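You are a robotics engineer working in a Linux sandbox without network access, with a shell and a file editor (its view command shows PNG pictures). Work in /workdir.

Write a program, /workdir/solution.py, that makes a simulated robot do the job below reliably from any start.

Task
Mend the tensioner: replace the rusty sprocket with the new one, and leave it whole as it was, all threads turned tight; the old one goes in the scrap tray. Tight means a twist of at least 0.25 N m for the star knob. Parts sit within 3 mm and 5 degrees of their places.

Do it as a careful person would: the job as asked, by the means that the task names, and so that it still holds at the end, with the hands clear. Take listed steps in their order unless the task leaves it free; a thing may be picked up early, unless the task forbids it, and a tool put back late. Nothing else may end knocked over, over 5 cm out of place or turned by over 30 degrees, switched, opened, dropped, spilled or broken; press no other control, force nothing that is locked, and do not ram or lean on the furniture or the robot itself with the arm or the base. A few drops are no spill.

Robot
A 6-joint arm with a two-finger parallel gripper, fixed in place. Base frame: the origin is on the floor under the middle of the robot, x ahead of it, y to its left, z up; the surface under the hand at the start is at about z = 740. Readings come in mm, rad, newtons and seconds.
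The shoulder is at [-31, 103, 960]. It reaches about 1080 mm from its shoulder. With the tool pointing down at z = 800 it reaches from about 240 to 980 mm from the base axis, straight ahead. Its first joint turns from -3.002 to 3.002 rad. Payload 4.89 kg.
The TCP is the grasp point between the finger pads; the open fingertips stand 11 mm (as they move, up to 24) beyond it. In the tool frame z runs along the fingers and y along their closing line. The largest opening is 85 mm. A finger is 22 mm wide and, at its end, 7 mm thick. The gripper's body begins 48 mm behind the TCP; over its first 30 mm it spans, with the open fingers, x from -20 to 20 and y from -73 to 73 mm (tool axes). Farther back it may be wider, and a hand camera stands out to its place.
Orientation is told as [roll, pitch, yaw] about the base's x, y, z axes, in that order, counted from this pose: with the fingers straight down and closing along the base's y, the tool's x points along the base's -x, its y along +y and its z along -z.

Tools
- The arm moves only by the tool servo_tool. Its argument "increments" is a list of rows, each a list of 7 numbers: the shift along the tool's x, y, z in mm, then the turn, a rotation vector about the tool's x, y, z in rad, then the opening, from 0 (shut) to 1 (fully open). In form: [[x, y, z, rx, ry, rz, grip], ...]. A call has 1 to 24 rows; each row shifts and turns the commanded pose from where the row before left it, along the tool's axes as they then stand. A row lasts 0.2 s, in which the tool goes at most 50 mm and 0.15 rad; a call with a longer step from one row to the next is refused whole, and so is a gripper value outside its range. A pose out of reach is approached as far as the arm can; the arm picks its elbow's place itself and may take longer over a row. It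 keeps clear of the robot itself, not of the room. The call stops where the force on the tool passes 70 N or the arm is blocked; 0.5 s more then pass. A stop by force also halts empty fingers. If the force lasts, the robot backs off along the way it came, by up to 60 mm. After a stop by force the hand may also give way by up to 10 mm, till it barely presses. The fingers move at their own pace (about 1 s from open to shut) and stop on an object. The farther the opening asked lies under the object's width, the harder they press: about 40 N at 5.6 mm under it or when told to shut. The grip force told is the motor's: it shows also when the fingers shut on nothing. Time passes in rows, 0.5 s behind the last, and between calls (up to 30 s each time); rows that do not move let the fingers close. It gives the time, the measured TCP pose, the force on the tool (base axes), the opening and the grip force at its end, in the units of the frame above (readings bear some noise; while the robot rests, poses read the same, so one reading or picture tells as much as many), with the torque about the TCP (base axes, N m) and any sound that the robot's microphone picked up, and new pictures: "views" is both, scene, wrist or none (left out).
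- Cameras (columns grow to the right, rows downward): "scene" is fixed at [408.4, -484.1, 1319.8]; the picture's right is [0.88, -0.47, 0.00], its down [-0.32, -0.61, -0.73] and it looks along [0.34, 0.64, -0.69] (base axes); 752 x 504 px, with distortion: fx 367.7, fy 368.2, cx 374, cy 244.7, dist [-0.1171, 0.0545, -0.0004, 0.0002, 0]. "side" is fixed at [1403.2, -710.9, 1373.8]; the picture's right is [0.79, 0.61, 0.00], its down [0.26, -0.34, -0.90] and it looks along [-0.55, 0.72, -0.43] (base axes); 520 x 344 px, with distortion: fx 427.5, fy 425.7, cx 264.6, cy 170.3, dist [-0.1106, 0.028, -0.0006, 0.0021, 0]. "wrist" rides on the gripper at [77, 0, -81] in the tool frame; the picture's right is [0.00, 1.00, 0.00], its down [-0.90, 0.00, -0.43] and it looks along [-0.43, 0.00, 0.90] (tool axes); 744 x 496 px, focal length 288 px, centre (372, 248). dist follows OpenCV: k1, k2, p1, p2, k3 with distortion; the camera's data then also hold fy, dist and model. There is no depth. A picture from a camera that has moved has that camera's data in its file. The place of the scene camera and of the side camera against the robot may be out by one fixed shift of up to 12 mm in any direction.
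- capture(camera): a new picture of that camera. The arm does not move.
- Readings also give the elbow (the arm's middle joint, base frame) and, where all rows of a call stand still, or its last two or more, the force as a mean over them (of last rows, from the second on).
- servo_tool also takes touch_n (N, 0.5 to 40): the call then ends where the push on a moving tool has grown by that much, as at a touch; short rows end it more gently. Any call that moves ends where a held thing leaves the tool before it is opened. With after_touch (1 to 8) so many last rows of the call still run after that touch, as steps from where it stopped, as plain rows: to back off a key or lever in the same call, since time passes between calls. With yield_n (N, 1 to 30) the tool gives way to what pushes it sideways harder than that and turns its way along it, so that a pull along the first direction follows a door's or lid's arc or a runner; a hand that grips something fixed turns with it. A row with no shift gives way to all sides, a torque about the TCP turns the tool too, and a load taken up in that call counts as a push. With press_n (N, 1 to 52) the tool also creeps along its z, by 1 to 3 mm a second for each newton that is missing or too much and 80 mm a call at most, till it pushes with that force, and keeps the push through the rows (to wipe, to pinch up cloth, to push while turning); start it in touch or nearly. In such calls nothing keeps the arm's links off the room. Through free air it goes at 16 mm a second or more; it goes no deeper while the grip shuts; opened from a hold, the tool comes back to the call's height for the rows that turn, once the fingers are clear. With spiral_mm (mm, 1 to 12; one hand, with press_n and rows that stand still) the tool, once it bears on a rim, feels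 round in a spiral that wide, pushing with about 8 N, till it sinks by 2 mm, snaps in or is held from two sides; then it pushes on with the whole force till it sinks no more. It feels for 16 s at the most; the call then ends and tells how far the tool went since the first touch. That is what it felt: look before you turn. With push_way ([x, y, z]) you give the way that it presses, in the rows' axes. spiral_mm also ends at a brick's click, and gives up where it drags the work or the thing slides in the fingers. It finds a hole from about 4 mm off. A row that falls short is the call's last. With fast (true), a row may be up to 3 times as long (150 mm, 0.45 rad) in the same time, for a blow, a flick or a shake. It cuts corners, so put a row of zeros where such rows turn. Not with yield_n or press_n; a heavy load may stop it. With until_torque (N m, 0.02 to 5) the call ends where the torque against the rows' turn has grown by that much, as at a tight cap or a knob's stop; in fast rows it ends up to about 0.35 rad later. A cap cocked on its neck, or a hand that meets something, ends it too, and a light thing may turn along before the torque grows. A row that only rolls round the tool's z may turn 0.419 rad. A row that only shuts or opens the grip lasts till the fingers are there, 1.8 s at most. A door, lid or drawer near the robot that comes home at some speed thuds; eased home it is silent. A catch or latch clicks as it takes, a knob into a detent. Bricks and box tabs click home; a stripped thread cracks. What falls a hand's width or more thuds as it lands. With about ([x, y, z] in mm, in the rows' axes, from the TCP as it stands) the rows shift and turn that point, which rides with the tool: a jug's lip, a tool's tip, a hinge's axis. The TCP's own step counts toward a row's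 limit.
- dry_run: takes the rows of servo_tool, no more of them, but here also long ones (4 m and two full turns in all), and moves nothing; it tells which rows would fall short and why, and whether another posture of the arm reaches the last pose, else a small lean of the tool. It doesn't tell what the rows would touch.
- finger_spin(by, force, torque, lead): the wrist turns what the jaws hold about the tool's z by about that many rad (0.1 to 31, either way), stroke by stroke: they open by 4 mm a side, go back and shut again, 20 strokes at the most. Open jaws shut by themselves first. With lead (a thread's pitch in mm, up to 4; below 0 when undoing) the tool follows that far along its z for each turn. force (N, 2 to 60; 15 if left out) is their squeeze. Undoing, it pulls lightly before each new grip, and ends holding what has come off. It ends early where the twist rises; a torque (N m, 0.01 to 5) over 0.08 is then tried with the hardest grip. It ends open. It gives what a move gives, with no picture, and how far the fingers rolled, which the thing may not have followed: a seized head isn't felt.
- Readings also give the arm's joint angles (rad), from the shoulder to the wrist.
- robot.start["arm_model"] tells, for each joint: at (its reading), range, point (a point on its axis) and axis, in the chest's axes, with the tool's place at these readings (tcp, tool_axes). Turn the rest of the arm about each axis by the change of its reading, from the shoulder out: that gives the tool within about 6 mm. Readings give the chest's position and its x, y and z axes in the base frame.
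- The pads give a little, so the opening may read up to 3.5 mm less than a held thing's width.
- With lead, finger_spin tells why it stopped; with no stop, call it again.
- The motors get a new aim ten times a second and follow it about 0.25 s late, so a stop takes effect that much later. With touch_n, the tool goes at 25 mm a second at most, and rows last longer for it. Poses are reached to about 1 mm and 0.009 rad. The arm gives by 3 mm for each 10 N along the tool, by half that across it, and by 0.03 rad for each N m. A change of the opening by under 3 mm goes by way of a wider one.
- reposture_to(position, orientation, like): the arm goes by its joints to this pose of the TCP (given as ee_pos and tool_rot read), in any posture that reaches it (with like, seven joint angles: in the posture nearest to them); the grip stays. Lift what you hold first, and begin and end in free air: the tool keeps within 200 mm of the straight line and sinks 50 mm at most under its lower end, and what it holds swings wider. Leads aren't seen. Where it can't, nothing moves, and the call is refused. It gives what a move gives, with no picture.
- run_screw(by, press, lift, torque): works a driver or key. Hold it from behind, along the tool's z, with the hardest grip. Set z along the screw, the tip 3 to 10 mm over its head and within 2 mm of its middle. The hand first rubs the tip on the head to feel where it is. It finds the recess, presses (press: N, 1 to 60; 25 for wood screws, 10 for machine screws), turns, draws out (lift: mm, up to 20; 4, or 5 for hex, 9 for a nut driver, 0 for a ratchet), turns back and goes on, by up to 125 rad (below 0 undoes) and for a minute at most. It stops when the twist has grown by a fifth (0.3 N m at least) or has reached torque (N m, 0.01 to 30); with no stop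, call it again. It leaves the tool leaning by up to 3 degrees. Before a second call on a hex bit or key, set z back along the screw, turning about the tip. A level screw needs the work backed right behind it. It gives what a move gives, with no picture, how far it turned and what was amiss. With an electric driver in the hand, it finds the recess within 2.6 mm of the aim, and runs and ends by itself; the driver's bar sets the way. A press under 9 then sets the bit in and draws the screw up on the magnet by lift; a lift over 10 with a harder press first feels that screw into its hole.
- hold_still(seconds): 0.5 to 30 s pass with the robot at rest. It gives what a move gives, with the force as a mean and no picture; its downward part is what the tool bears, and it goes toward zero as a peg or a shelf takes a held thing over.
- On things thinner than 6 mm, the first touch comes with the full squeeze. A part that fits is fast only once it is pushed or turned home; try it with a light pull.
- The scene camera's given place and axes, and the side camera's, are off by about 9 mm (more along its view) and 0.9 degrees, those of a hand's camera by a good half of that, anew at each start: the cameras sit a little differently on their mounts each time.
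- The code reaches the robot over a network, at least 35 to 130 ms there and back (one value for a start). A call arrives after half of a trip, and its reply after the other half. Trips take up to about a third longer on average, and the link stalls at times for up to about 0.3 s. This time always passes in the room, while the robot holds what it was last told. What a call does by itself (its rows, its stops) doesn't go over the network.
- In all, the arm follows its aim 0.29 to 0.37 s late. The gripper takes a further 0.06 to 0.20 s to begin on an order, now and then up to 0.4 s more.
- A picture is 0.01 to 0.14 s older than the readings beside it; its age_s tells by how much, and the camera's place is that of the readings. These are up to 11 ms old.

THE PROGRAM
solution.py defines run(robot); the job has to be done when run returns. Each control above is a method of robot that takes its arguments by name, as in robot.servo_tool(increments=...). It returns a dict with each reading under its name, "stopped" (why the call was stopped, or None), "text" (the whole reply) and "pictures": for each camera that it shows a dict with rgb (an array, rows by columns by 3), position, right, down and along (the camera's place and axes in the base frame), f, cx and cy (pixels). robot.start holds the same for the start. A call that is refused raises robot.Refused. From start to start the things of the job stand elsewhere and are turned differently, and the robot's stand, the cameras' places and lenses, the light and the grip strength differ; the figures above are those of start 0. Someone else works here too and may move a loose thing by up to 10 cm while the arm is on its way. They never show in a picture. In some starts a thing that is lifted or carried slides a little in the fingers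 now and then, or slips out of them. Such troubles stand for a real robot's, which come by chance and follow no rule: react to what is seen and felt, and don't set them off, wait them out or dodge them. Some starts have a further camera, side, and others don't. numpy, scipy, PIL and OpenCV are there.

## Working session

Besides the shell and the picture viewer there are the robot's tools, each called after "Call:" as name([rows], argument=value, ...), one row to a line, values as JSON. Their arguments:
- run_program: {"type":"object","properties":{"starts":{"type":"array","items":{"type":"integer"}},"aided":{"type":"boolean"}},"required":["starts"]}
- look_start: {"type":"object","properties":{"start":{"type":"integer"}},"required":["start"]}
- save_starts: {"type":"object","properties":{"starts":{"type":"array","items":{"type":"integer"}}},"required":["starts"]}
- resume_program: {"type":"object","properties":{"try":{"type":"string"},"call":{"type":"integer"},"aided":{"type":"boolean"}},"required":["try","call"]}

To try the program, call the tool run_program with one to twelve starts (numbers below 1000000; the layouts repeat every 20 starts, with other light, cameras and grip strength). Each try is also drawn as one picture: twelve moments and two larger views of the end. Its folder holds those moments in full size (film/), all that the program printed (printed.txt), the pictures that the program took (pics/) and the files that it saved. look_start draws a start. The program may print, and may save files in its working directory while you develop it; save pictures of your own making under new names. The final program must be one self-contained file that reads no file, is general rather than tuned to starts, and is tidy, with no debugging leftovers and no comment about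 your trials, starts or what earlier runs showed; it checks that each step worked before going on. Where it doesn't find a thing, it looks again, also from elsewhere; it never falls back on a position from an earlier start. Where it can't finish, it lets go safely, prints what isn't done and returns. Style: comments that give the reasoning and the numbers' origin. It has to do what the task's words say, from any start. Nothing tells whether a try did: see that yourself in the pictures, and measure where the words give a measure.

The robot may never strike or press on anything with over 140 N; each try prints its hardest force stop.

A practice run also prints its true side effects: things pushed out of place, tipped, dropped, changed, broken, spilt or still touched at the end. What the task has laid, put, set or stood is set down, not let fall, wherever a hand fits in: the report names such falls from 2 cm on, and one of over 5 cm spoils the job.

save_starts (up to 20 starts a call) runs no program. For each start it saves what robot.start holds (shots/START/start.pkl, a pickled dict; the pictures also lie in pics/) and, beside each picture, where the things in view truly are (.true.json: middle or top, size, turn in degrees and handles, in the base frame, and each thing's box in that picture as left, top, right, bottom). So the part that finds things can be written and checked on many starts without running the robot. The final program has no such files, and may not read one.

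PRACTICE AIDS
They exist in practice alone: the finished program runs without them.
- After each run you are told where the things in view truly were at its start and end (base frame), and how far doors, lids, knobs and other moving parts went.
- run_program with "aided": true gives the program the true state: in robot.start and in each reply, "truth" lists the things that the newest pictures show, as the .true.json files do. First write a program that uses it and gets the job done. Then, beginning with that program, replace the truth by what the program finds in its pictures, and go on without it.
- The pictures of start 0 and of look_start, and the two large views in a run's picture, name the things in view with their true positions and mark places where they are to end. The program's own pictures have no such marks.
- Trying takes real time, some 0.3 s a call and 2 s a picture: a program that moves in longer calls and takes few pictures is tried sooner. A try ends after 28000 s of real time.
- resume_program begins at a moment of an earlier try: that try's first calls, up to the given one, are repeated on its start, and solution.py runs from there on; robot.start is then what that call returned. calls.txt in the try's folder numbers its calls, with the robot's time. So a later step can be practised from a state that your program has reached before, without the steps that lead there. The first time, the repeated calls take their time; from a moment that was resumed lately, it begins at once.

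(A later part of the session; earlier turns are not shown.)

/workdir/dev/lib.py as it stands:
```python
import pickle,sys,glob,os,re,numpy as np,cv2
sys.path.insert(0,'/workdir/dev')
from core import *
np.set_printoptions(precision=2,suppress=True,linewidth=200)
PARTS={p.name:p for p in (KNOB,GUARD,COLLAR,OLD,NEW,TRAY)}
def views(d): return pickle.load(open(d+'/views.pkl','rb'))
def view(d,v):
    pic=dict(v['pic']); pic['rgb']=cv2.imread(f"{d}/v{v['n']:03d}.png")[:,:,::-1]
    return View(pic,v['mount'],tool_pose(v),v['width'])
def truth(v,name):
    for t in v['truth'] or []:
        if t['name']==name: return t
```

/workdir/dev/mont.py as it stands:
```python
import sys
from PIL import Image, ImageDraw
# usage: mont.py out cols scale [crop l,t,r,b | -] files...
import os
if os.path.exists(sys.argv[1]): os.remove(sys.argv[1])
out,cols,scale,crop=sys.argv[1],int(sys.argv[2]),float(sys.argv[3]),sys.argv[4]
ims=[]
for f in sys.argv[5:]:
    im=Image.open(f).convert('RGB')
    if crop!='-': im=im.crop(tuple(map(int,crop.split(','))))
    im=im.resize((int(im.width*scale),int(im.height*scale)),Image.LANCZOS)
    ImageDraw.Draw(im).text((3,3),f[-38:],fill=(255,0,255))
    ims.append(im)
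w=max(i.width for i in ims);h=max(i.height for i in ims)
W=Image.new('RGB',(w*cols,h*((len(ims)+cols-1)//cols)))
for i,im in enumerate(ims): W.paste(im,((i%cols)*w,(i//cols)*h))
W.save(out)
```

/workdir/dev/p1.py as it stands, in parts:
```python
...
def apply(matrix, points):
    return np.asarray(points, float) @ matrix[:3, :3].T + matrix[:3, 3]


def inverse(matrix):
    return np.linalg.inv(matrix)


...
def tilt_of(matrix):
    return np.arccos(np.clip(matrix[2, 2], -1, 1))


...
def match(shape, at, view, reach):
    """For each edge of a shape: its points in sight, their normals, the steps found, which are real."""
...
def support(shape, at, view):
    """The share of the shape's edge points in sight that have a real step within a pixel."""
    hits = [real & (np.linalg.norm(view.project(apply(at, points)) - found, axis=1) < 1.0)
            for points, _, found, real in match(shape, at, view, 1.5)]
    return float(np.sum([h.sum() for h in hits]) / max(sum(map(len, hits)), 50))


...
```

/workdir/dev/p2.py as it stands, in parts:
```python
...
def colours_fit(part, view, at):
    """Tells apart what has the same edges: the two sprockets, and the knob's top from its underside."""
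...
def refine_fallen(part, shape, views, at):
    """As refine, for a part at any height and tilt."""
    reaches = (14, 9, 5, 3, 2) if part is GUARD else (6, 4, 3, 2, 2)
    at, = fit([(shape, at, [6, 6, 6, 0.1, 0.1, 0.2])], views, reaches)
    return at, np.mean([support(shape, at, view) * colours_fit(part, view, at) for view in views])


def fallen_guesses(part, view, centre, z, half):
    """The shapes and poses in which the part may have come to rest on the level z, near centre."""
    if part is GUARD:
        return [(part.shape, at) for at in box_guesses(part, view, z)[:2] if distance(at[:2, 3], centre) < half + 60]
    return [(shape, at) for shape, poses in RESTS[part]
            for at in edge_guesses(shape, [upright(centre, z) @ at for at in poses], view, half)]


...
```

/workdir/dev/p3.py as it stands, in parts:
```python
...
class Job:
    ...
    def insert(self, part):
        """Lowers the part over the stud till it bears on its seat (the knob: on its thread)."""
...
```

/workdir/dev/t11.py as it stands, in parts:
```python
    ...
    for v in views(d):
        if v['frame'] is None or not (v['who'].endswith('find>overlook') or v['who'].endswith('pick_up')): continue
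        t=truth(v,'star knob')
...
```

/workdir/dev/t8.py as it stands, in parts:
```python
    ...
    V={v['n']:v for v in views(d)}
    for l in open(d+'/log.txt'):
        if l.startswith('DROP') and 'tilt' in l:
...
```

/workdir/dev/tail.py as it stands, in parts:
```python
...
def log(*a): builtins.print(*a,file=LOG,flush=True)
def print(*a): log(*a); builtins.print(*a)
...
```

View /workdir/v/a.png

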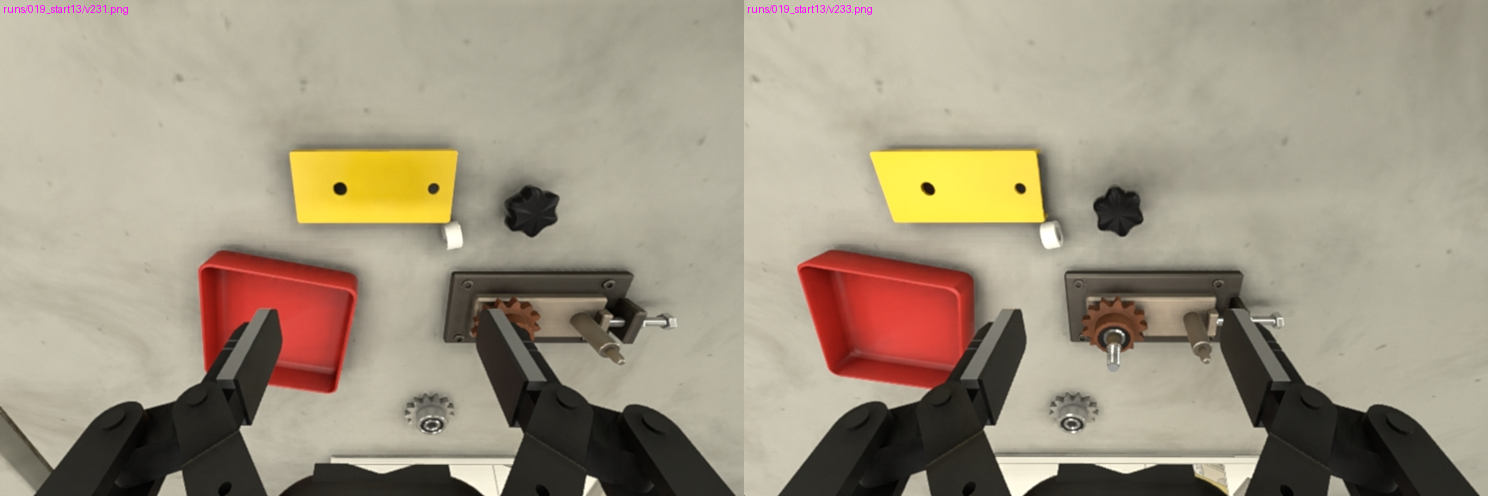

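```bash
cd /workdir; cat > dev/kn.py <<'E'
import sys; sys.path.insert(0,'/workdir/dev')
from lib import *
d=sys.argv[1]; name=sys.argv[2]; n0=int(sys.argv[3])
vs={v['n']:v for v in views(d)}
last=None
for l in open(d+'/log.txt'):
    m=re.match(r'#(\d+) ',l)
    if m: n=int(m.group(1))
    if n<n0: continue
    if 'PIC' in l:
        v=vs[n]; t=truth(v,name)
        if t:
            s=(tuple(apply(inverse(v['frame']),t['centre']).round(0)),t['tilt'])
            if s!=last: print('  #',n,'TRUE',*[int(x) for x in s[0]],'tilt',s[1],'r',int(np.hypot(*t['centre'][:2])))
            last=s
    elif l.startswith('NOTE fallen'):
        if l.split()[4]=='3': print(l.strip()[:100])
    elif l.startswith(('Trouble','DROP')): print(l.strip()[:120])
    elif 'rescue' in l and not any(k in l for k in('overlook','settle')) and ('fingers' in l or 'lower' in l or 'stopped' in l or 'reach' in l): 
        print(re.sub(r'\S*rescue','',l.strip())[:170])
E
for s in 18:85 20:72; do echo == $s; python3 dev/kn.py runs/019_start${s%:*} "star knob" ${s#*:} | head -48; done
```

```text
== 18:85
  # 85 TRUE -45 -136 14 tilt 180 r 530
DROP star knob off carry 3/5 # 85 [ -45. -136.   14.] moved 30 tilt 180
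Trouble: the star knob has left the fingers.
NOTE fallen star knob 3 0.87 [ -44.66 -136.55   13.93] 178
NOTE fallen star knob 3 0.87 [ -44.66 -136.55   13.93] 178
#217 544.9 >grip_fallen>lower [522.2, 92.3, 765.0] [0.003, -0.004, 1.29] F [-0.4, 0.0, -0.8] Mz 0.0 w 56.2 0.1
#218 546.6 >grip_fallen>fingers [522.2, 92.3, 765.2] [0.004, -0.004, 1.296] F [0.5, 0.0, 0.0] Mz -0.01 w 39.8 33.4
#222 564.1 >lower [428.6, 222.6, 809.9] [-0.007, 1.222, -0.8] F [0.7, -0.1, 0.5] Mz -0.01 w 39.8 34.1
#223 568.2 >lower [428.5, 222.2, 764.0] [-0.007, 1.222, -0.8] F [-0.6, -0.1, -0.8] Mz -0.01 w 39.8 33.8 stopped in row 17: touch
#224 570.3 >let_go>fingers [428.5, 222.2, 764.0] [-0.007, 1.222, -0.8] F [-0.3, -1.2, -0.6] Mz -0.01 w 56.0 0.0
Trouble: the star knob is not where it was seen.
  # 227 TRUE -234 -112 14 tilt 180 r 474
NOTE fallen star knob 3 0.83 [-233.45 -111.68   14.1 ] 178
NOTE fallen star knob 3 0.83 [-233.45 -111.68   14.09] 178
#261 655.7 >grip_fallen>lower [407.8, 244.7, 764.8] [0.003, 0.0, 0.255] F [-0.8, 1.0, 0.4] Mz -0.01 w 55.9 0.1
#262 657.6 >grip_fallen>fingers [407.8, 244.7, 765.0] [0.003, 0.0, 0.255] F [-0.2, -0.1, 0.3] Mz 0.01 w 39.6 33.2
#265 673.0 >lower [492.8, 151.0, 807.8] [0.011, 1.227, -0.787] F [-1.4, -0.1, -0.4] Mz 0.03 w 39.6 33.1
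#266 676.9 >lower [493.1, 149.8, 763.8] [0.011, 1.225, -0.787] F [0.4, -0.3, -0.7] Mz 0.0 w 39.6 33.5 stopped in row 17: touch
#267 678.7 >let_go>fingers [493.1, 149.8, 763.9] [0.011, 1.225, -0.787] F [-0.1, -0.3, 0.6] Mz 0.01 w 55.9 0.3
Trouble: the star knob is not in sight.
  # 270 TRUE -141 -116 14 tilt 180 r 500
NOTE fallen star knob 3 0.89 [-140.78 -116.37   14.69] 178
NOTE fallen star knob 3 0.89 [-140.79 -116.37   14.69] 178
#301 758.3 >grip_fallen>lower [469.5, 175.5, 766.4] [-0.004, 0.0, 0.26] F [0.0, 0.0, 0.1] Mz 0.01 w 56.0 0.1
#302 760.2 >grip_fallen>fingers [469.5, 175.5, 766.6] [-0.004, 0.0, 0.26] F [0.0, 0.6, 0.9] Mz 0.02 w 39.8 33.7
#305 775.6 >lower [469.3, 87.2, 809.7] [-0.007, 1.223, -0.803] F [0.5, -0.2, -0.5] Mz 0.04 w 39.8 33.7
#306 779.6 >lower [469.8, 86.5, 764.4] [-0.007, 1.223, -0.803] F [-0.3, -0.3, 0.7] Mz 0.03 w 39.8 33.6 stopped in row 17: touch
#307 781.4 >let_go>fingers [469.8, 86.5, 764.4] [-0.007, 1.223, -0.803] F [-0.9, 0.8, -0.4] Mz 0.0 w 56.1 0.2
Trouble: the star knob is not in sight.
  # 310 TRUE -110 -177 14 tilt 180 r 460
NOTE fallen star knob 3 0.79 [-110.83 -177.26   14.5 ] 178
NOTE fallen star knob 3 0.79 [-110.8  -177.21   14.46] 178
NOTE fallen star knob 3 0.79 [-110.8  -177.22   14.47] 178
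#428 983.3 >grip_fallen>lower [449.0, 109.0, 765.6] [0.005, -0.002, 1.281] F [-0.9, 0.3, -0.1] Mz 0.0 w 55.9 0.1
#429 985.2 >grip_fallen>fingers [448.9, 109.0, 765.8] [0.005, -0.002, 1.281] F [-0.6, 0.7, 0.5] Mz -0.01 w 39.7 33.3
#433 1002.7 >lower [423.3, 254.8, 809.7] [-0.005, 1.222, -0.799] F [0.2, 0.1, 0.3] Mz 0.0 w 39.7 33.8
#434 1006.6 >lower [422.9, 254.1, 765.3] [-0.006, 1.222, -0.801] F [1.0, 0.7, -0.8] Mz 0.0 w 39.7 33.5 stopped in row 17: touch
#435 1008.3 >let_go>fingers [422.9, 254.1, 765.3] [-0.005, 1.222, -0.799] F [-0.5, -0.4, 0.0] Mz 0.0 w 55.8 0.1
Trouble: the star knob is not where it was seen.
  # 438 TRUE -257 -93 14 tilt 180 r 488
NOTE fallen star knob 3 0.86 [-257.48  -92.99   13.74] 178
NOTE fallen star knob 3 0.86 [-257.47  -92.98   13.68] 178
#474 1097.7 >grip_fallen>lower [403.0, 274.9, 765.2] [0.006, 0.004, 0.258] F [0.2, 0.6, 0.0] Mz 0.0 w 56.3 0.1
#475 1099.4 >grip_fallen>fingers [402.9, 274.9, 765.4] [0.007, 0.004, 0.253] F [0.2, 0.0, -0.3] Mz 0.02 w 39.6 33.1
#479 1115.7 >lower [492.5, 150.6, 809.9] [-0.005, 1.222, -0.8] F [0.1, 0.6, -0.5] Mz -0.03 w 39.6 33.4
#480 1119.6 >lower [492.2, 151.1, 765.2] [-0.003, 1.222, -0.798] F [0.0, -0.2, 0.1] Mz -0.01 w 39.6 33.7 stopped in row 17: touch
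#481 1121.3 >let_go>fingers [492.2, 151.1, 765.2] [-0.003, 1.222, -0.798] F [0.0, -0.2, 0.6] Mz 0.02 w 56.0 0.1
Trouble: the star knob is not in sight.
== 20:72
  # 72 TRUE 23 -172 14 tilt 180 r 615
DROP star knob off carry 5/5 # 72 [  23. -172.   14.] moved 74 tilt 180
Trouble: the star knob has left the fingers.
NOTE fallen star knob 3 0.88 [  22.7  -172.36   13.67] 178
NOTE fallen star knob 3 0.87 [  22.7  -172.37   13.69] 178
NOTE fallen star knob 3 0.87 [  22.7  -172.36   13.67] 178
#106 352.1 >grip_fallen>lower [615.3, 17.3, 763.6] [0.0, -0.002, 0.679] F [0.5, 0.0, -0.2] Mz -0.02 w 56.1 0.1
#107 354.0 >grip_fallen>fingers [615.3, 17.3, 763.9] [0.0, -0.002, 0.679] F [-0.7, 0.2, 0.2] Mz 0.0 w 39.4 39.0
#108 357.7 >carry [614.8, 17.4, 831.6] [0.0, -0.002, 0.679] F [-0.6, 0.4, 0.0] Mz 0.01 w 0.0 29.9 stopped in row 16: the held thing left the tool
Trouble: the star knob has left the fingers.
  # 111 TRUE 24 -173 14 tilt 180 r 615
NOTE fallen star knob 3 0.9 [  23.47 -172.79   14.64] 178
NOTE fallen star knob 3 0.9 [  23.47 -172.79   14.64] 178
NOTE fallen star knob 3 0.9 [  23.46 -172.79   14.64] 178
#206 528.7 >grip_fallen>lower [614.8, 18.2, 765.5] [-0.002, 0.0, 0.86] F [0.3, 0.5, 0.3] Mz -0.01 w 56.0 0.1
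#207 530.4 >grip_fallen>fingers [614.8, 18.2, 765.7] [-0.002, 0.0, 0.86] F [0.2, -0.5, 0.7] Mz 0.0 w 39.6 38.4
#210 546.5 >lower [554.7, 158.5, 809.0] [-0.004, 1.217, -0.792] F [-0.1, -1.2, -0.5] Mz 0.04 w 39.6 38.4
#211 550.5 >lower [555.9, 157.8, 764.9] [-0.002, 1.217, -0.792] F [0.1, 0.5, 0.4] Mz 0.01 w 39.6 39.1 stopped in row 17: touch
#212 552.2 >let_go>fingers [555.9, 157.8, 765.0] [-0.002, 1.217, -0.792] F [0.7, -0.5, 1.1] Mz 0.0 w 56.1 0.2
Trouble: the star knob is not in sight.
  # 215 TRUE -153 -116 14 tilt 180 r 561
NOTE fallen star knob 3 0.86 [-153.91 -115.71   13.87] 178
NOTE fallen star knob 3 0.86 [-153.91 -115.71   13.87] 178
#246 625.9 >grip_fallen>lower [530.6, 182.6, 765.1] [0.002, 0.0, 1.3] F [1.4, -0.3, 0.3] Mz 0.01 w 56.0 0.1
#247 627.8 >grip_fallen>fingers [530.6, 182.6, 765.2] [0.002, 0.0, 1.3] F [0.6, -0.2, -0.1] Mz -0.01 w 39.7 38.9
#251 645.2 >lower [627.0, 93.1, 808.1] [-0.004, 1.222, -0.791] F [-0.1, -1.2, -0.4] Mz 0.0 w 39.7 38.3
#252 649.1 >lower [627.7, 93.5, 765.1] [-0.004, 1.222, -0.791] F [0.3, 0.3, 0.8] Mz 0.01 w 39.7 38.6 stopped in row 17: touch
#253 650.8 >let_go>fingers [627.7, 93.6, 765.1] [-0.004, 1.222, -0.791] F [0.2, 0.3, 0.9] Mz -0.01 w 56.1 0.3
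Trouble: the star knob is not in sight.
  # 256 TRUE -56 -110 14 tilt 180 r 615
NOTE fallen star knob 3 0.86 [ -55.83 -110.11   14.01] 178
NOTE fallen star knob 3 0.86 [ -55.83 -110.11   14.01] 178
NOTE fallen star knob 3 0.86 [ -55.82 -110.12   14.02] 178
#292 736.0 >grip_fallen>lower [604.9, 117.5, 764.6] [0.004, 0.004, 0.26] F [0.2, 0.0, 0.5] Mz 0.02 w 56.2 0.1
#293 737.9 >grip_fallen>fingers [605.0, 117.6, 764.9] [0.004, 0.002, 0.26] F [0.0, 0.4, 0.2] Mz 0.02 w 39.9 38.3
#296 753.2 >lower [675.3, 45.5, 808.1] [-0.004, 1.218, -0.792] F [0.7, 0.4, 0.1] Mz 0.0 w 39.9 38.5
#297 757.2 >lower [676.1, 45.2, 763.2] [-0.002, 1.218, -0.792] F [0.1, 0.6, 0.8] Mz 0.01 w 39.9 38.4 stopped in row 17: touch
#298 758.9 >let_go>fingers [676.1, 45.2, 763.2] [-0.002, 1.218, -0.792] F [-0.4, -0.8, 0.3] Mz -0.01 w 56.0 0.0
Trouble: the star knob is not in sight.
  # 301 TRUE 17 -110 14 tilt 180 r 658
NOTE fallen star knob 3 0.86 [  16.44 -109.84   14.35] 178
NOTE fallen star knob 3 0.86 [  16.44 -109.84   14.35] 178
NOTE fallen star knob 3 0.86 [  16.44 -109.84   14.36] 178
#333 836.4 >grip_fallen>lower [655.5, 66.3, 764.9] [0.004, 0.002, 0.266] F [-0.1, 1.0, -0.2] Mz 0.01 w 55.8 0.0
#334 838.2 >grip_fallen>fingers [655.5, 66.3, 765.1] [0.004, 0.003, 0.266] F [0.0, 0.6, 0.2] Mz 0.02 w 39.7 39.1
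#337 853.5 >lower [532.7, 181.5, 808.5] [0.0, 1.222, -0.789] F [-0.9, 0.6, -0.4] Mz -0.03 w 39.7 38.6
#338 857.6 >lower [533.1, 182.1, 764.4] [0.0, 1.222, -0.789] F [0.0, -0.3, 1.0] Mz 0.0 w 39.7 38.5 stopped in row 17: touch
#339 859.5 >let_go>fingers [533.1, 182.1, 764.4] [0.0, 1.222, -0.789] F [0.1, 0.7, 0.8] Mz 0.0 w 56.0 0.1
```

```bash
cd /workdir; echo == 21; python3 dev/kn.py runs/019_start21 "star knob" 325 | head -30;  echo == 19; python3 dev/kn.py runs/019_start19 "chain guard" 162 | head -20; echo == 23; python3 dev/kn.py runs/019_start23 "star knob" 341 | head -40; echo == 14; python3 dev/kn.py runs/019_start14 "star knob" 300 | head -20
```

```text
== 21
  # 325 TRUE -158 -93 16 tilt 58 r 468
DROP star knob on carry 5/5 # 325 [-158.  -93.   16.] moved 183 tilt 58
Trouble: the star knob has left the fingers.
Trouble: the star knob is not in sight.
Trouble: the star knob is not in sight.
Trouble: the star knob is not in sight.
Trouble: the star knob is not in sight.
Trouble: the star knob is not in sight.
== 19
  # 162 TRUE 15 -72 7 tilt 0 r 563
DROP chain guard off carry 3/6 # 162 [ 15. -72.   7.] moved 35 tilt 0
Trouble: the chain guard has left the fingers.
NOTE fallen chain guard 3 0.91 [ 14.96 -71.49   7.27] 1
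NOTE fallen chain guard 3 0.9 [ 14.96 -71.49   7.3 ] 0
NOTE fallen chain guard 3 0.9 [ 14.97 -71.5    7.3 ] 1
NOTE fallen chain guard 3 0.89 [ 14.97 -71.5    7.3 ] 1
#189 529.8 >grip_fallen>lower [539.5, 165.2, 782.0] [0.007, 0.0, -0.761] F [-1.1, -1.7, 4.1] Mz 0.05 w 70.4 0.0 stopped in row 12: touch
#191 533.2 >grip_fallen>fingers [539.5, 165.5, 783.8] [0.002, 0.0, -0.768] F [0.1, 0.0, -0.1] Mz 0.02 w 0.0 32.6
Trouble: the chain guard has left the fingers.
NOTE fallen chain guard 3 0.87 [ 15.04 -71.75   7.51] 1
NOTE fallen chain guard 3 0.86 [ 15.06 -71.75   7.52] 1
NOTE fallen chain guard 3 0.86 [ 15.06 -71.75   7.52] 1
NOTE fallen chain guard 3 0.86 [ 15.05 -71.75   7.52] 1
#217 574.1 >grip_fallen>lower [539.4, 164.9, 782.7] [0.007, 0.005, -0.759] F [-0.4, -0.2, 1.5] Mz 0.02 w 70.0 0.1 stopped in row 11: touch
#219 577.5 >grip_fallen>fingers [539.6, 165.1, 783.8] [0.0, 0.0, -0.767] F [0.0, 0.8, 0.3] Mz 0.0 w 0.1 26.6
Trouble: the chain guard has left the fingers.
NOTE fallen chain guard 3 0.89 [ 14.84 -71.58   7.7 ] 0
NOTE fallen chain guard 3 0.88 [ 14.91 -71.6    7.72] 0
NOTE fallen chain guard 3 0.88 [ 14.96 -71.61   7.76] 0
== 23
  # 341 TRUE -111 -176 16 tilt 58 r 436
DROP star knob on carry 2/5 # 341 [-111. -176.   16.] moved 193 tilt 58
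Trouble: the star knob has left the fingers.
Trouble: the star knob is not in sight.
NOTE fallen star knob 3 0.77 [-111.18 -175.28   14.46] 52
NOTE fallen star knob 3 0.76 [-111.18 -175.31   14.53] 52
NOTE fallen star knob 3 0.76 [-111.25 -175.23   14.36] 52
NOTE fallen star knob 3 0.76 [-111.15 -175.31   14.54] 52
NOTE fallen star knob 3 0.75 [-111.18 -175.38   14.68] 52
#429 1211.2 >grip_fallen>lower [189.6, 399.0, 775.3] [-0.005, 0.0, -1.633] F [0.3, 0.4, 0.2] Mz -0.01 w 56.1 0.0
#430 1213.0 >grip_fallen>fingers [189.6, 399.0, 775.4] [-0.005, 0.0, -1.633] F [0.0, 0.4, -0.3] Mz 0.01 w 39.4 41.4
#433 1227.8 >lower [277.1, 451.9, 827.9] [-0.007, 0.906, -0.005] F [0.3, -0.1, -0.1] Mz -0.01 w 0.1 29.5 stopped in row 20: the held thing left the tool
Trouble: the star knob has left the fingers.
  # 436 TRUE 53 -127 16 tilt 58 r 566
NOTE fallen star knob 3 0.92 [  53.28 -126.41   15.35] 54
NOTE fallen star knob 3 0.91 [  53.28 -126.37   15.34] 54
NOTE fallen star knob 3 0.91 [  53.27 -126.37   15.32] 54
NOTE fallen star knob 3 0.91 [  53.28 -126.36   15.33] 54
NOTE fallen star knob 3 0.91 [  53.26 -126.38   15.31] 54
#465 1312.1 >grip_fallen>lower [357.9, 442.6, 775.1] [0.0, 0.0, 2.902] F [-0.5, 0.8, -1.7] Mz 0.02 w 56.4 0.1
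#466 1314.0 >grip_fallen>fingers [357.9, 442.6, 775.3] [0.0, 0.0, 2.902] F [0.3, 0.2, 0.2] Mz 0.0 w 39.5 42.2
#467 1316.2 >carry [357.9, 442.4, 805.2] [0.002, -0.002, 2.902] F [0.0, 0.2, 0.4] Mz 0.0 w 0.0 34.3 stopped in row 8: the held thing left the tool
Trouble: the star knob has left the fingers.
  # 470 TRUE 45 -124 16 tilt 58 r 563
NOTE fallen star knob 3 0.93 [  45.14 -123.87   15.43] 55
NOTE fallen star knob 3 0.93 [  45.14 -123.87   15.44] 55
NOTE fallen star knob 3 0.93 [  45.15 -123.87   15.44] 55
NOTE fallen star knob 3 0.91 [  45.11 -124.09   15.14] 53
NOTE fallen star knob 3 0.75 [  45.53 -123.66   15.6 ] 53
#504 1392.5 >grip_fallen>lower [348.1, 442.9, 775.9] [0.004, 0.0, 2.487] F [0.4, -0.7, 0.2] Mz -0.01 w 56.2 0.0
#505 1394.5 >grip_fallen>fingers [348.2, 443.2, 776.2] [0.004, 0.0, 2.487] F [-0.4, -0.6, -0.1] Mz 0.01 w 39.7 41.1
#509 1412.1 >lower [194.4, 459.9, 810.4] [0.009, 0.962, 0.009] F [0.0, 1.0, -0.1] Mz 0.02 w 39.7 40.7
#510 1416.0 >lower [194.0, 460.3, 769.4] [0.011, 0.963, 0.009] F [-0.1, -0.1, 0.6] Mz -0.02 w 39.7 41.2 stopped in row 16: touch
#511 1417.7 >let_go>fingers [194.0, 460.3, 769.4] [0.011, 0.963, 0.009] F [0.2, -0.5, 0.5] Mz 0.0 w 55.6 0.1
Trouble: the star knob is not in sight.
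  # 514 TRUE -120 -109 14 tilt 0 r 494
  # 526 TRUE -1 1 104 tilt 0 r 644
  # 531 TRUE 0 0 83 tilt 0 r 644
  # 537 TRUE 0 0 79 tilt 0 r 644
  # 549 TRUE 0 0 74 tilt 0 r 644
== 14
  # 300 TRUE 31 -235 14 tilt 180 r 507
DROP star knob on carry 6/7 # 300 [  31. -235.   14.] moved 234 tilt 180
Trouble: the star knob has left the fingers.
NOTE fallen star knob 3 0.89 [  30.75 -234.63   14.81] 178
NOTE fallen star knob 3 0.89 [  30.75 -234.62   14.78] 178
#340 834.5 >grip_fallen>lower [507.6, -31.9, 767.8] [0.004, 0.002, 1.065] F [0.1, -1.3, -0.5] Mz -0.05 w 56.6 0.1
#341 836.5 >grip_fallen>fingers [507.8, -32.0, 769.3] [0.007, 0.002, 1.069] F [-0.8, 0.9, 6.4] Mz -0.02 w 37.1 38.1
#342 840.5 >carry [505.7, -31.2, 842.0] [0.002, 0.0, 1.07] F [0.0, 0.4, 1.0] Mz 0.01 w 0.0 30.6 stopped in row 17: the held thing left the tool
Trouble: the star knob has left the fingers.
  # 345 TRUE 39 -251 16 tilt 58 r 502
NOTE fallen star knob 3 0.92 [  38.5  -250.5    15.24] 54
NOTE fallen star knob 3 0.92 [  38.48 -250.51   15.35] 54
NOTE fallen star knob 3 0.92 [  38.48 -250.51   15.39] 54
NOTE fallen star knob 3 0.92 [  38.49 -250.49   15.32] 54
NOTE fallen star knob 3 0.91 [  38.48 -250.52   15.37] 54
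NOTE fallen star knob 3 0.91 [  38.46 -250.51   15.4 ] 54
NOTE fallen star knob 3 0.9 [  38.45 -250.49   15.29] 54
#458 1030.3 >grip_fallen>lower [496.2, -48.1, 776.4] [0.002, 0.004, -0.424] F [0.3, 0.1, -0.1] Mz -0.01 w 56.3 0.0
#459 1032.2 >grip_fallen>fingers [496.2, -48.1, 776.6] [0.002, 0.004, -0.424] F [0.1, 0.6, 0.2] Mz -0.02 w 39.6 39.0
#462 1045.8 >lower [547.0, 95.0, 812.1] [-0.003, 0.946, -0.785] F [-0.1, -0.2, 0.4] Mz 0.01 w 39.6 39.1
```

```bash
cd /workdir; cut -c1-120 runs/019_start21/log.txt | awk '/DROP star/{f=1} f' | grep "PIC\|NOTE\|Trouble" | head -50; python3 - <<'E'
import sys; sys.path.insert(0,'/workdir/dev')
from lib import *
d='runs/019_start21'
for v in views(d):
    if 325<=v['n']<400 and truth(v,'star knob'): print(v['n'],truth(v,'star knob')['box'] if 'box' in truth(v,'star knob') else truth(v,'star knob'))
E
```

```text
Trouble: the star knob has left the fingers.
#328 PIC screw_down>insert>get>on_axle
NOTE on axle star knob [-0.02  0.05 15.66] 0.0425531914893617
#331 PIC screw_down>insert>get>pick_up>find>overlook
#333 PIC screw_down>insert>get>pick_up>find>overlook
#335 PIC screw_down>insert>get>pick_up>find>overlook
#337 PIC screw_down>insert>get>pick_up>find>overlook
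#339 PIC screw_down>insert>get>pick_up>find>overlook
#341 PIC screw_down>insert>get>pick_up>find>overlook
#343 PIC screw_down>insert>get>pick_up>find>overlook
#345 PIC screw_down>insert>get>pick_up>find>overlook
#347 PIC screw_down>insert>get>rescue>free_spots>overlook
#349 PIC screw_down>insert>get>rescue>find_fallen>overlook
#351 PIC screw_down>insert>get>rescue>find_fallen>overlook
#353 PIC screw_down>insert>get>rescue>find_fallen>overlook
#355 PIC screw_down>insert>get>rescue>find_fallen>overlook
NOTE fallen star knob 1 0.89 [-158.25  -91.27   13.21] 52
NOTE fallen star knob 1 0.88 [-158.27  -91.35   13.4 ] 52
NOTE fallen star knob 1 0.88 [-158.22  -91.09   12.72] 52
NOTE fallen star knob 1 0.88 [-158.31  -91.45   13.61] 53
NOTE fallen star knob 1 0.87 [-158.34  -91.42   13.52] 53
NOTE fallen star knob 1 0.87 [-159.64  -82.57   17.46] 91
NOTE fallen star knob 1 0.87 [-158.31  -91.52   13.9 ] 53
#357 PIC screw_down>insert>get>rescue>find_fallen>overlook
#359 PIC screw_down>insert>get>rescue>find_fallen>overlook
#361 PIC screw_down>insert>get>rescue>find_fallen>overlook
#363 PIC screw_down>insert>get>rescue>find_fallen>overlook
NOTE fallen star knob 1 0.82 [-94.86 -30.38  70.22] 96
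#365 PIC screw_down>insert>get>rescue>find_fallen>overlook
#367 PIC screw_down>insert>get>rescue>find_fallen>overlook
#369 PIC screw_down>insert>get>rescue>find_fallen>overlook
#371 PIC screw_down>insert>get>rescue>find_fallen>overlook
#373 PIC screw_down>insert>get>rescue>find_fallen>overlook
#375 PIC screw_down>insert>get>rescue>find_fallen>overlook
Trouble: the star knob is not in sight.
#377 PIC screw_down>insert>get>pick_up>find>overlook
#379 PIC screw_down>insert>get>pick_up>find>stays_put
#381 PIC screw_down>insert>get>pick_up>find>overlook
#383 PIC screw_down>insert>get>pick_up>find>overlook
#385 PIC screw_down>insert>get>pick_up>find>overlook
#387 PIC screw_down>insert>get>pick_up>find>overlook
#389 PIC screw_down>insert>get>pick_up>find>overlook
#391 PIC screw_down>insert>get>pick_up>find>overlook
#393 PIC screw_down>insert>get>pick_up>find>overlook
#395 PIC screw_down>insert>get>rescue>free_spots>overlook
#397 PIC screw_down>insert>get>rescue>find_fallen>overlook
#399 PIC screw_down>insert>get>rescue>find_fallen>overlook
#401 PIC screw_down>insert>get>rescue>find_fallen>overlook
#403 PIC screw_down>insert>get>rescue>find_fallen>overlook
NOTE fallen star knob 1 0.9 [-158.33  -91.58   12.96] 52
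325 {'name': 'star knob', 'centre': [438.0, 166.0, 756.0], 'size': [40.0, 40.0, 28.0], 'yaw': 127.0, 'tilt': 58, 'foot_top_z': [725.0, 786.0]}
328 {'name': 'star knob', 'centre': [438.0, 166.0, 756.0], 'size': [40.0, 40.0, 28.0], 'yaw': 127.0, 'tilt': 58, 'foot_top_z': [725.0, 786.0]}
331 {'name': 'star knob', 'centre': [438.0, 166.0, 756.0], 'size': [40.0, 40.0, 28.0], 'yaw': 127.0, 'tilt': 58, 'foot_top_z': [725.0, 786.0]}
333 {'name': 'star knob', 'centre': [438.0, 166.0, 756.0], 'size': [40.0, 40.0, 28.0], 'yaw': 127.0, 'tilt': 58, 'foot_top_z': [725.0, 786.0]}
335 {'name': 'star knob', 'centre': [438.0, 166.0, 756.0], 'size': [40.0, 40.0, 28.0], 'yaw': 127.0, 'tilt': 58, 'foot_top_z': [725.0, 786.0]}
337 {'name': 'star knob', 'centre': [438.0, 166.0, 756.0], 'size': [40.0, 40.0, 28.0], 'yaw': 127.0, 'tilt': 58, 'foot_top_z': [725.0, 786.0]}
339 {'name': 'star knob', 'centre': [438.0, 166.0, 756.0], 'size': [40.0, 40.0, 28.0], 'yaw': 127.0, 'tilt': 58, 'foot_top_z': [725.0, 786.0]}
341 {'name': 'star knob', 'centre': [438.0, 166.0, 756.0], 'size': [40.0, 40.0, 28.0], 'yaw': 127.0, 'tilt': 58, 'foot_top_z': [725.0, 786.0]}
343 {'name': 'star knob', 'centre': [438.0, 166.0, 756.0], 'size': [40.0, 40.0, 28.0], 'yaw': 127.0, 'tilt': 58, 'foot_top_z': [725.0, 786.0]}
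345 {'name': 'star knob', 'centre': [438.0, 166.0, 756.0], 'size': [40.0, 40.0, 28.0], 'yaw': 127.0, 'tilt': 58, 'foot_top_z': [725.0, 786.0]}
347 {'name': 'star knob', 'centre': [438.0, 166.0, 756.0], 'size': [40.0, 40.0, 28.0], 'yaw': 127.0, 'tilt': 58, 'foot_top_z': [725.0, 786.0]}
349 {'name': 'star knob', 'centre': [438.0, 166.0, 756.0], 'size': [40.0, 40.0, 28.0], 'yaw': 127.0, 'tilt': 58, 'foot_top_z': [725.0, 786.0]}
351 {'name': 'star knob', 'centre': [438.0, 166.0, 756.0], 'size': [40.0, 40.0, 28.0], 'yaw': 127.0, 'tilt': 58, 'foot_top_z': [725.0, 786.0]}
353 {'name': 'star knob', 'centre': [438.0, 166.0, 756.0], 'size': [40.0, 40.0, 28.0], 'yaw': 127.0, 'tilt': 58, 'foot_top_z': [725.0, 786.0]}
355 {'name': 'star knob', 'centre': [438.0, 166.0, 756.0], 'size': [40.0, 40.0, 28.0], 'yaw': 127.0, 'tilt': 58, 'foot_top_z': [725.0, 786.0]}
357 {'name': 'star knob', 'centre': [438.0, 166.0, 756.0], 'size': [40.0, 40.0, 28.0], 'yaw': 127.0, 'tilt': 58, 'foot_top_z': [725.0, 786.0]}
359 {'name': 'star knob', 'centre': [438.0, 166.0, 756.0], 'size': [40.0, 40.0, 28.0], 'yaw': 127.0, 'tilt': 58, 'foot_top_z': [725.0, 786.0]}
361 {'name': 'star knob', 'centre': [438.0, 166.0, 756.0], 'size': [40.0, 40.0, 28.0], 'yaw': 127.0, 'tilt': 58, 'foot_top_z': [725.0, 786.0]}
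363 {'name': 'star knob', 'centre': [438.0, 166.0, 756.0], 'size': [40.0, 40.0, 28.0], 'yaw': 127.0, 'tilt': 58, 'foot_top_z': [725.0, 786.0]}
365 {'name': 'star knob', 'centre': [438.0, 166.0, 756.0], 'size': [40.0, 40.0, 28.0], 'yaw': 127.0, 'tilt': 58, 'foot_top_z': [725.0, 786.0]}
367 {'name': 'star knob', 'centre': [438.0, 166.0, 756.0], 'size': [40.0, 40.0, 28.0], 'yaw': 127.0, 'tilt': 58, 'foot_top_z': [725.0, 786.0]}
369 {'name': 'star knob', 'centre': [438.0, 166.0, 756.0], 'size': [40.0, 40.0, 28.0], 'yaw': 127.0, 'tilt': 58, 'foot_top_z': [725.0, 786.0]}
371 {'name': 'star knob', 'centre': [438.0, 166.0, 756.0], 'size': [40.0, 40.0, 28.0], 'yaw': 127.0, 'tilt': 58, 'foot_top_z': [725.0, 786.0]}
373 {'name': 'star knob', 'centre': [438.0, 166.0, 756.0], 'size': [40.0, 40.0, 28.0], 'yaw': 127.0, 'tilt': 58, 'foot_top_z': [725.0, 786.0]}
375 {'name': 'star knob', 'centre': [438.0, 166.0, 756.0], 'size': [40.0, 40.0, 28.0], 'yaw': 127.0, 'tilt': 58, 'foot_top_z': [725.0, 786.0]}
377 {'name': 'star knob', 'centre': [438.0, 166.0, 756.0], 'size': [40.0, 40.0, 28.0], 'yaw': 127.0, 'tilt': 58, 'foot_top_z': [725.0, 786.0]}
379 {'name': 'star knob', 'centre': [438.0, 166.0, 756.0], 'size': [40.0, 40.0, 28.0], 'yaw': 127.0, 'tilt': 58, 'foot_top_z': [725.0, 786.0]}
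381 {'name': 'star knob', 'centre': [438.0, 166.0, 756.0], 'size': [40.0, 40.0, 28.0], 'yaw': 127.0, 'tilt': 58, 'foot_top_z': [725.0, 786.0]}
383 {'name': 'star knob', 'centre': [438.0, 166.0, 756.0], 'size': [40.0, 40.0, 28.0], 'yaw': 127.0, 'tilt': 58, 'foot_top_z': [725.0, 786.0]}
385 {'name': 'star knob', 'centre': [438.0, 166.0, 756.0], 'size': [40.0, 40.0, 28.0], 'yaw': 127.0, 'tilt': 58, 'foot_top_z': [725.0, 786.0]}
387 {'name': 'star knob', 'centre': [438.0, 166.0, 756.0], 'size': [40.0, 40.0, 28.0], 'yaw': 127.0, 'tilt': 58, 'foot_top_z': [725.0, 786.0]}
389 {'name': 'star knob', 'centre': [438.0, 166.0, 756.0], 'size': [40.0, 40.0, 28.0], 'yaw': 127.0, 'tilt': 58, 'foot_top_z': [725.0, 786.0]}
391 {'name': 'star knob', 'centre': [438.0, 166.0, 756.0], 'size': [40.0, 40.0, 28.0], 'yaw': 127.0, 'tilt': 58, 'foot_top_z': [725.0, 786.0]}
393 {'name': 'star knob', 'centre': [438.0, 166.0, 756.0], 'size': [40.0, 40.0, 28.0], 'yaw': 127.0, 'tilt': 58, 'foot_top_z': [725.0, 786.0]}
395 {'name': 'star knob', 'centre': [438.0, 166.0, 756.0], 'size': [40.0, 40.0, 28.0], 'yaw': 127.0, 'tilt': 58, 'foot_top_z': [725.0, 786.0]}
397 {'name': 'star knob', 'centre': [438.0, 166.0, 756.0], 'size': [40.0, 40.0, 28.0], 'yaw': 127.0, 'tilt': 58, 'foot_top_z': [725.0, 786.0]}
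399 {'name': 'star knob', 'centre': [438.0, 166.0, 756.0], 'size': [40.0, 40.0, 28.0], 'yaw': 127.0, 'tilt': 58, 'foot_top_z': [725.0, 786.0]}
```

```bash
cd /workdir; python3 dev/mont.py v/a.png 3 0.7 - runs/019_start21/v357.png runs/019_start21/v359.png runs/019_start21/v361.png; cat > dev/t11.py <<'E'
import sys; sys.path.insert(0,'/workdir/dev')
from lib import *
d=sys.argv[1]; ns=[int(x) for x in sys.argv[3:]]; part=PARTS[sys.argv[2]]
vs={v['n']:v for v in views(d)}; V=[view(d,vs[n]) for n in ns]; v=vs[ns[0]]
c=np.array(truth(v,part.name)['centre']); print(c, truth(v,part.name)['tilt'])
res=[]
for level in (0,18):
  for shape,at in fallen_guesses(part,V[0],c[:2],v['bench']+level,30):
    at2,share=refine_fallen(part,shape,V,at)
    res.append((share,level,apply(at2,[0,0,part.height/2])-c,np.degrees(tilt_of(at2)),[round(support(shape,at2,w),2) for w in V],[colours_fit(part,w,at2) for w in V]))
for r in sorted(res,key=lambda r:-sum(r[4]))[:5]: print(r)
E
python3 dev/t11.py runs/019_start21 "star knob" 357 359 361
```

```text
[438. 166. 756.] 58
(np.float64(0.515569823434992), 0, array([ 0.17,  0.61, -2.06]), np.float64(52.309250931386075), [0.77, 0.66, 0.78], [np.True_, np.False_, np.True_])
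(np.float64(0.5080832923430071), 0, array([ 0.16,  0.58, -1.96]), np.float64(52.27526332911033), [0.77, 0.67, 0.76], [np.True_, np.False_, np.True_])
(np.float64(0.5147073290703393), 18, array([ 0.23,  0.6 , -2.09]), np.float64(52.26126403124997), [0.78, 0.65, 0.77], [np.True_, np.False_, np.True_])
(np.float64(0.5056130384797458), 0, array([ 0.1 ,  0.57, -1.89]), np.float64(52.37941107559463), [0.76, 0.68, 0.75], [np.True_, np.False_, np.True_])
(np.float64(0.511484823625923), 0, array([ 0.19,  0.62, -2.04]), np.float64(52.22853359411188), [0.77, 0.65, 0.76], [np.True_, np.False_, np.True_])
```

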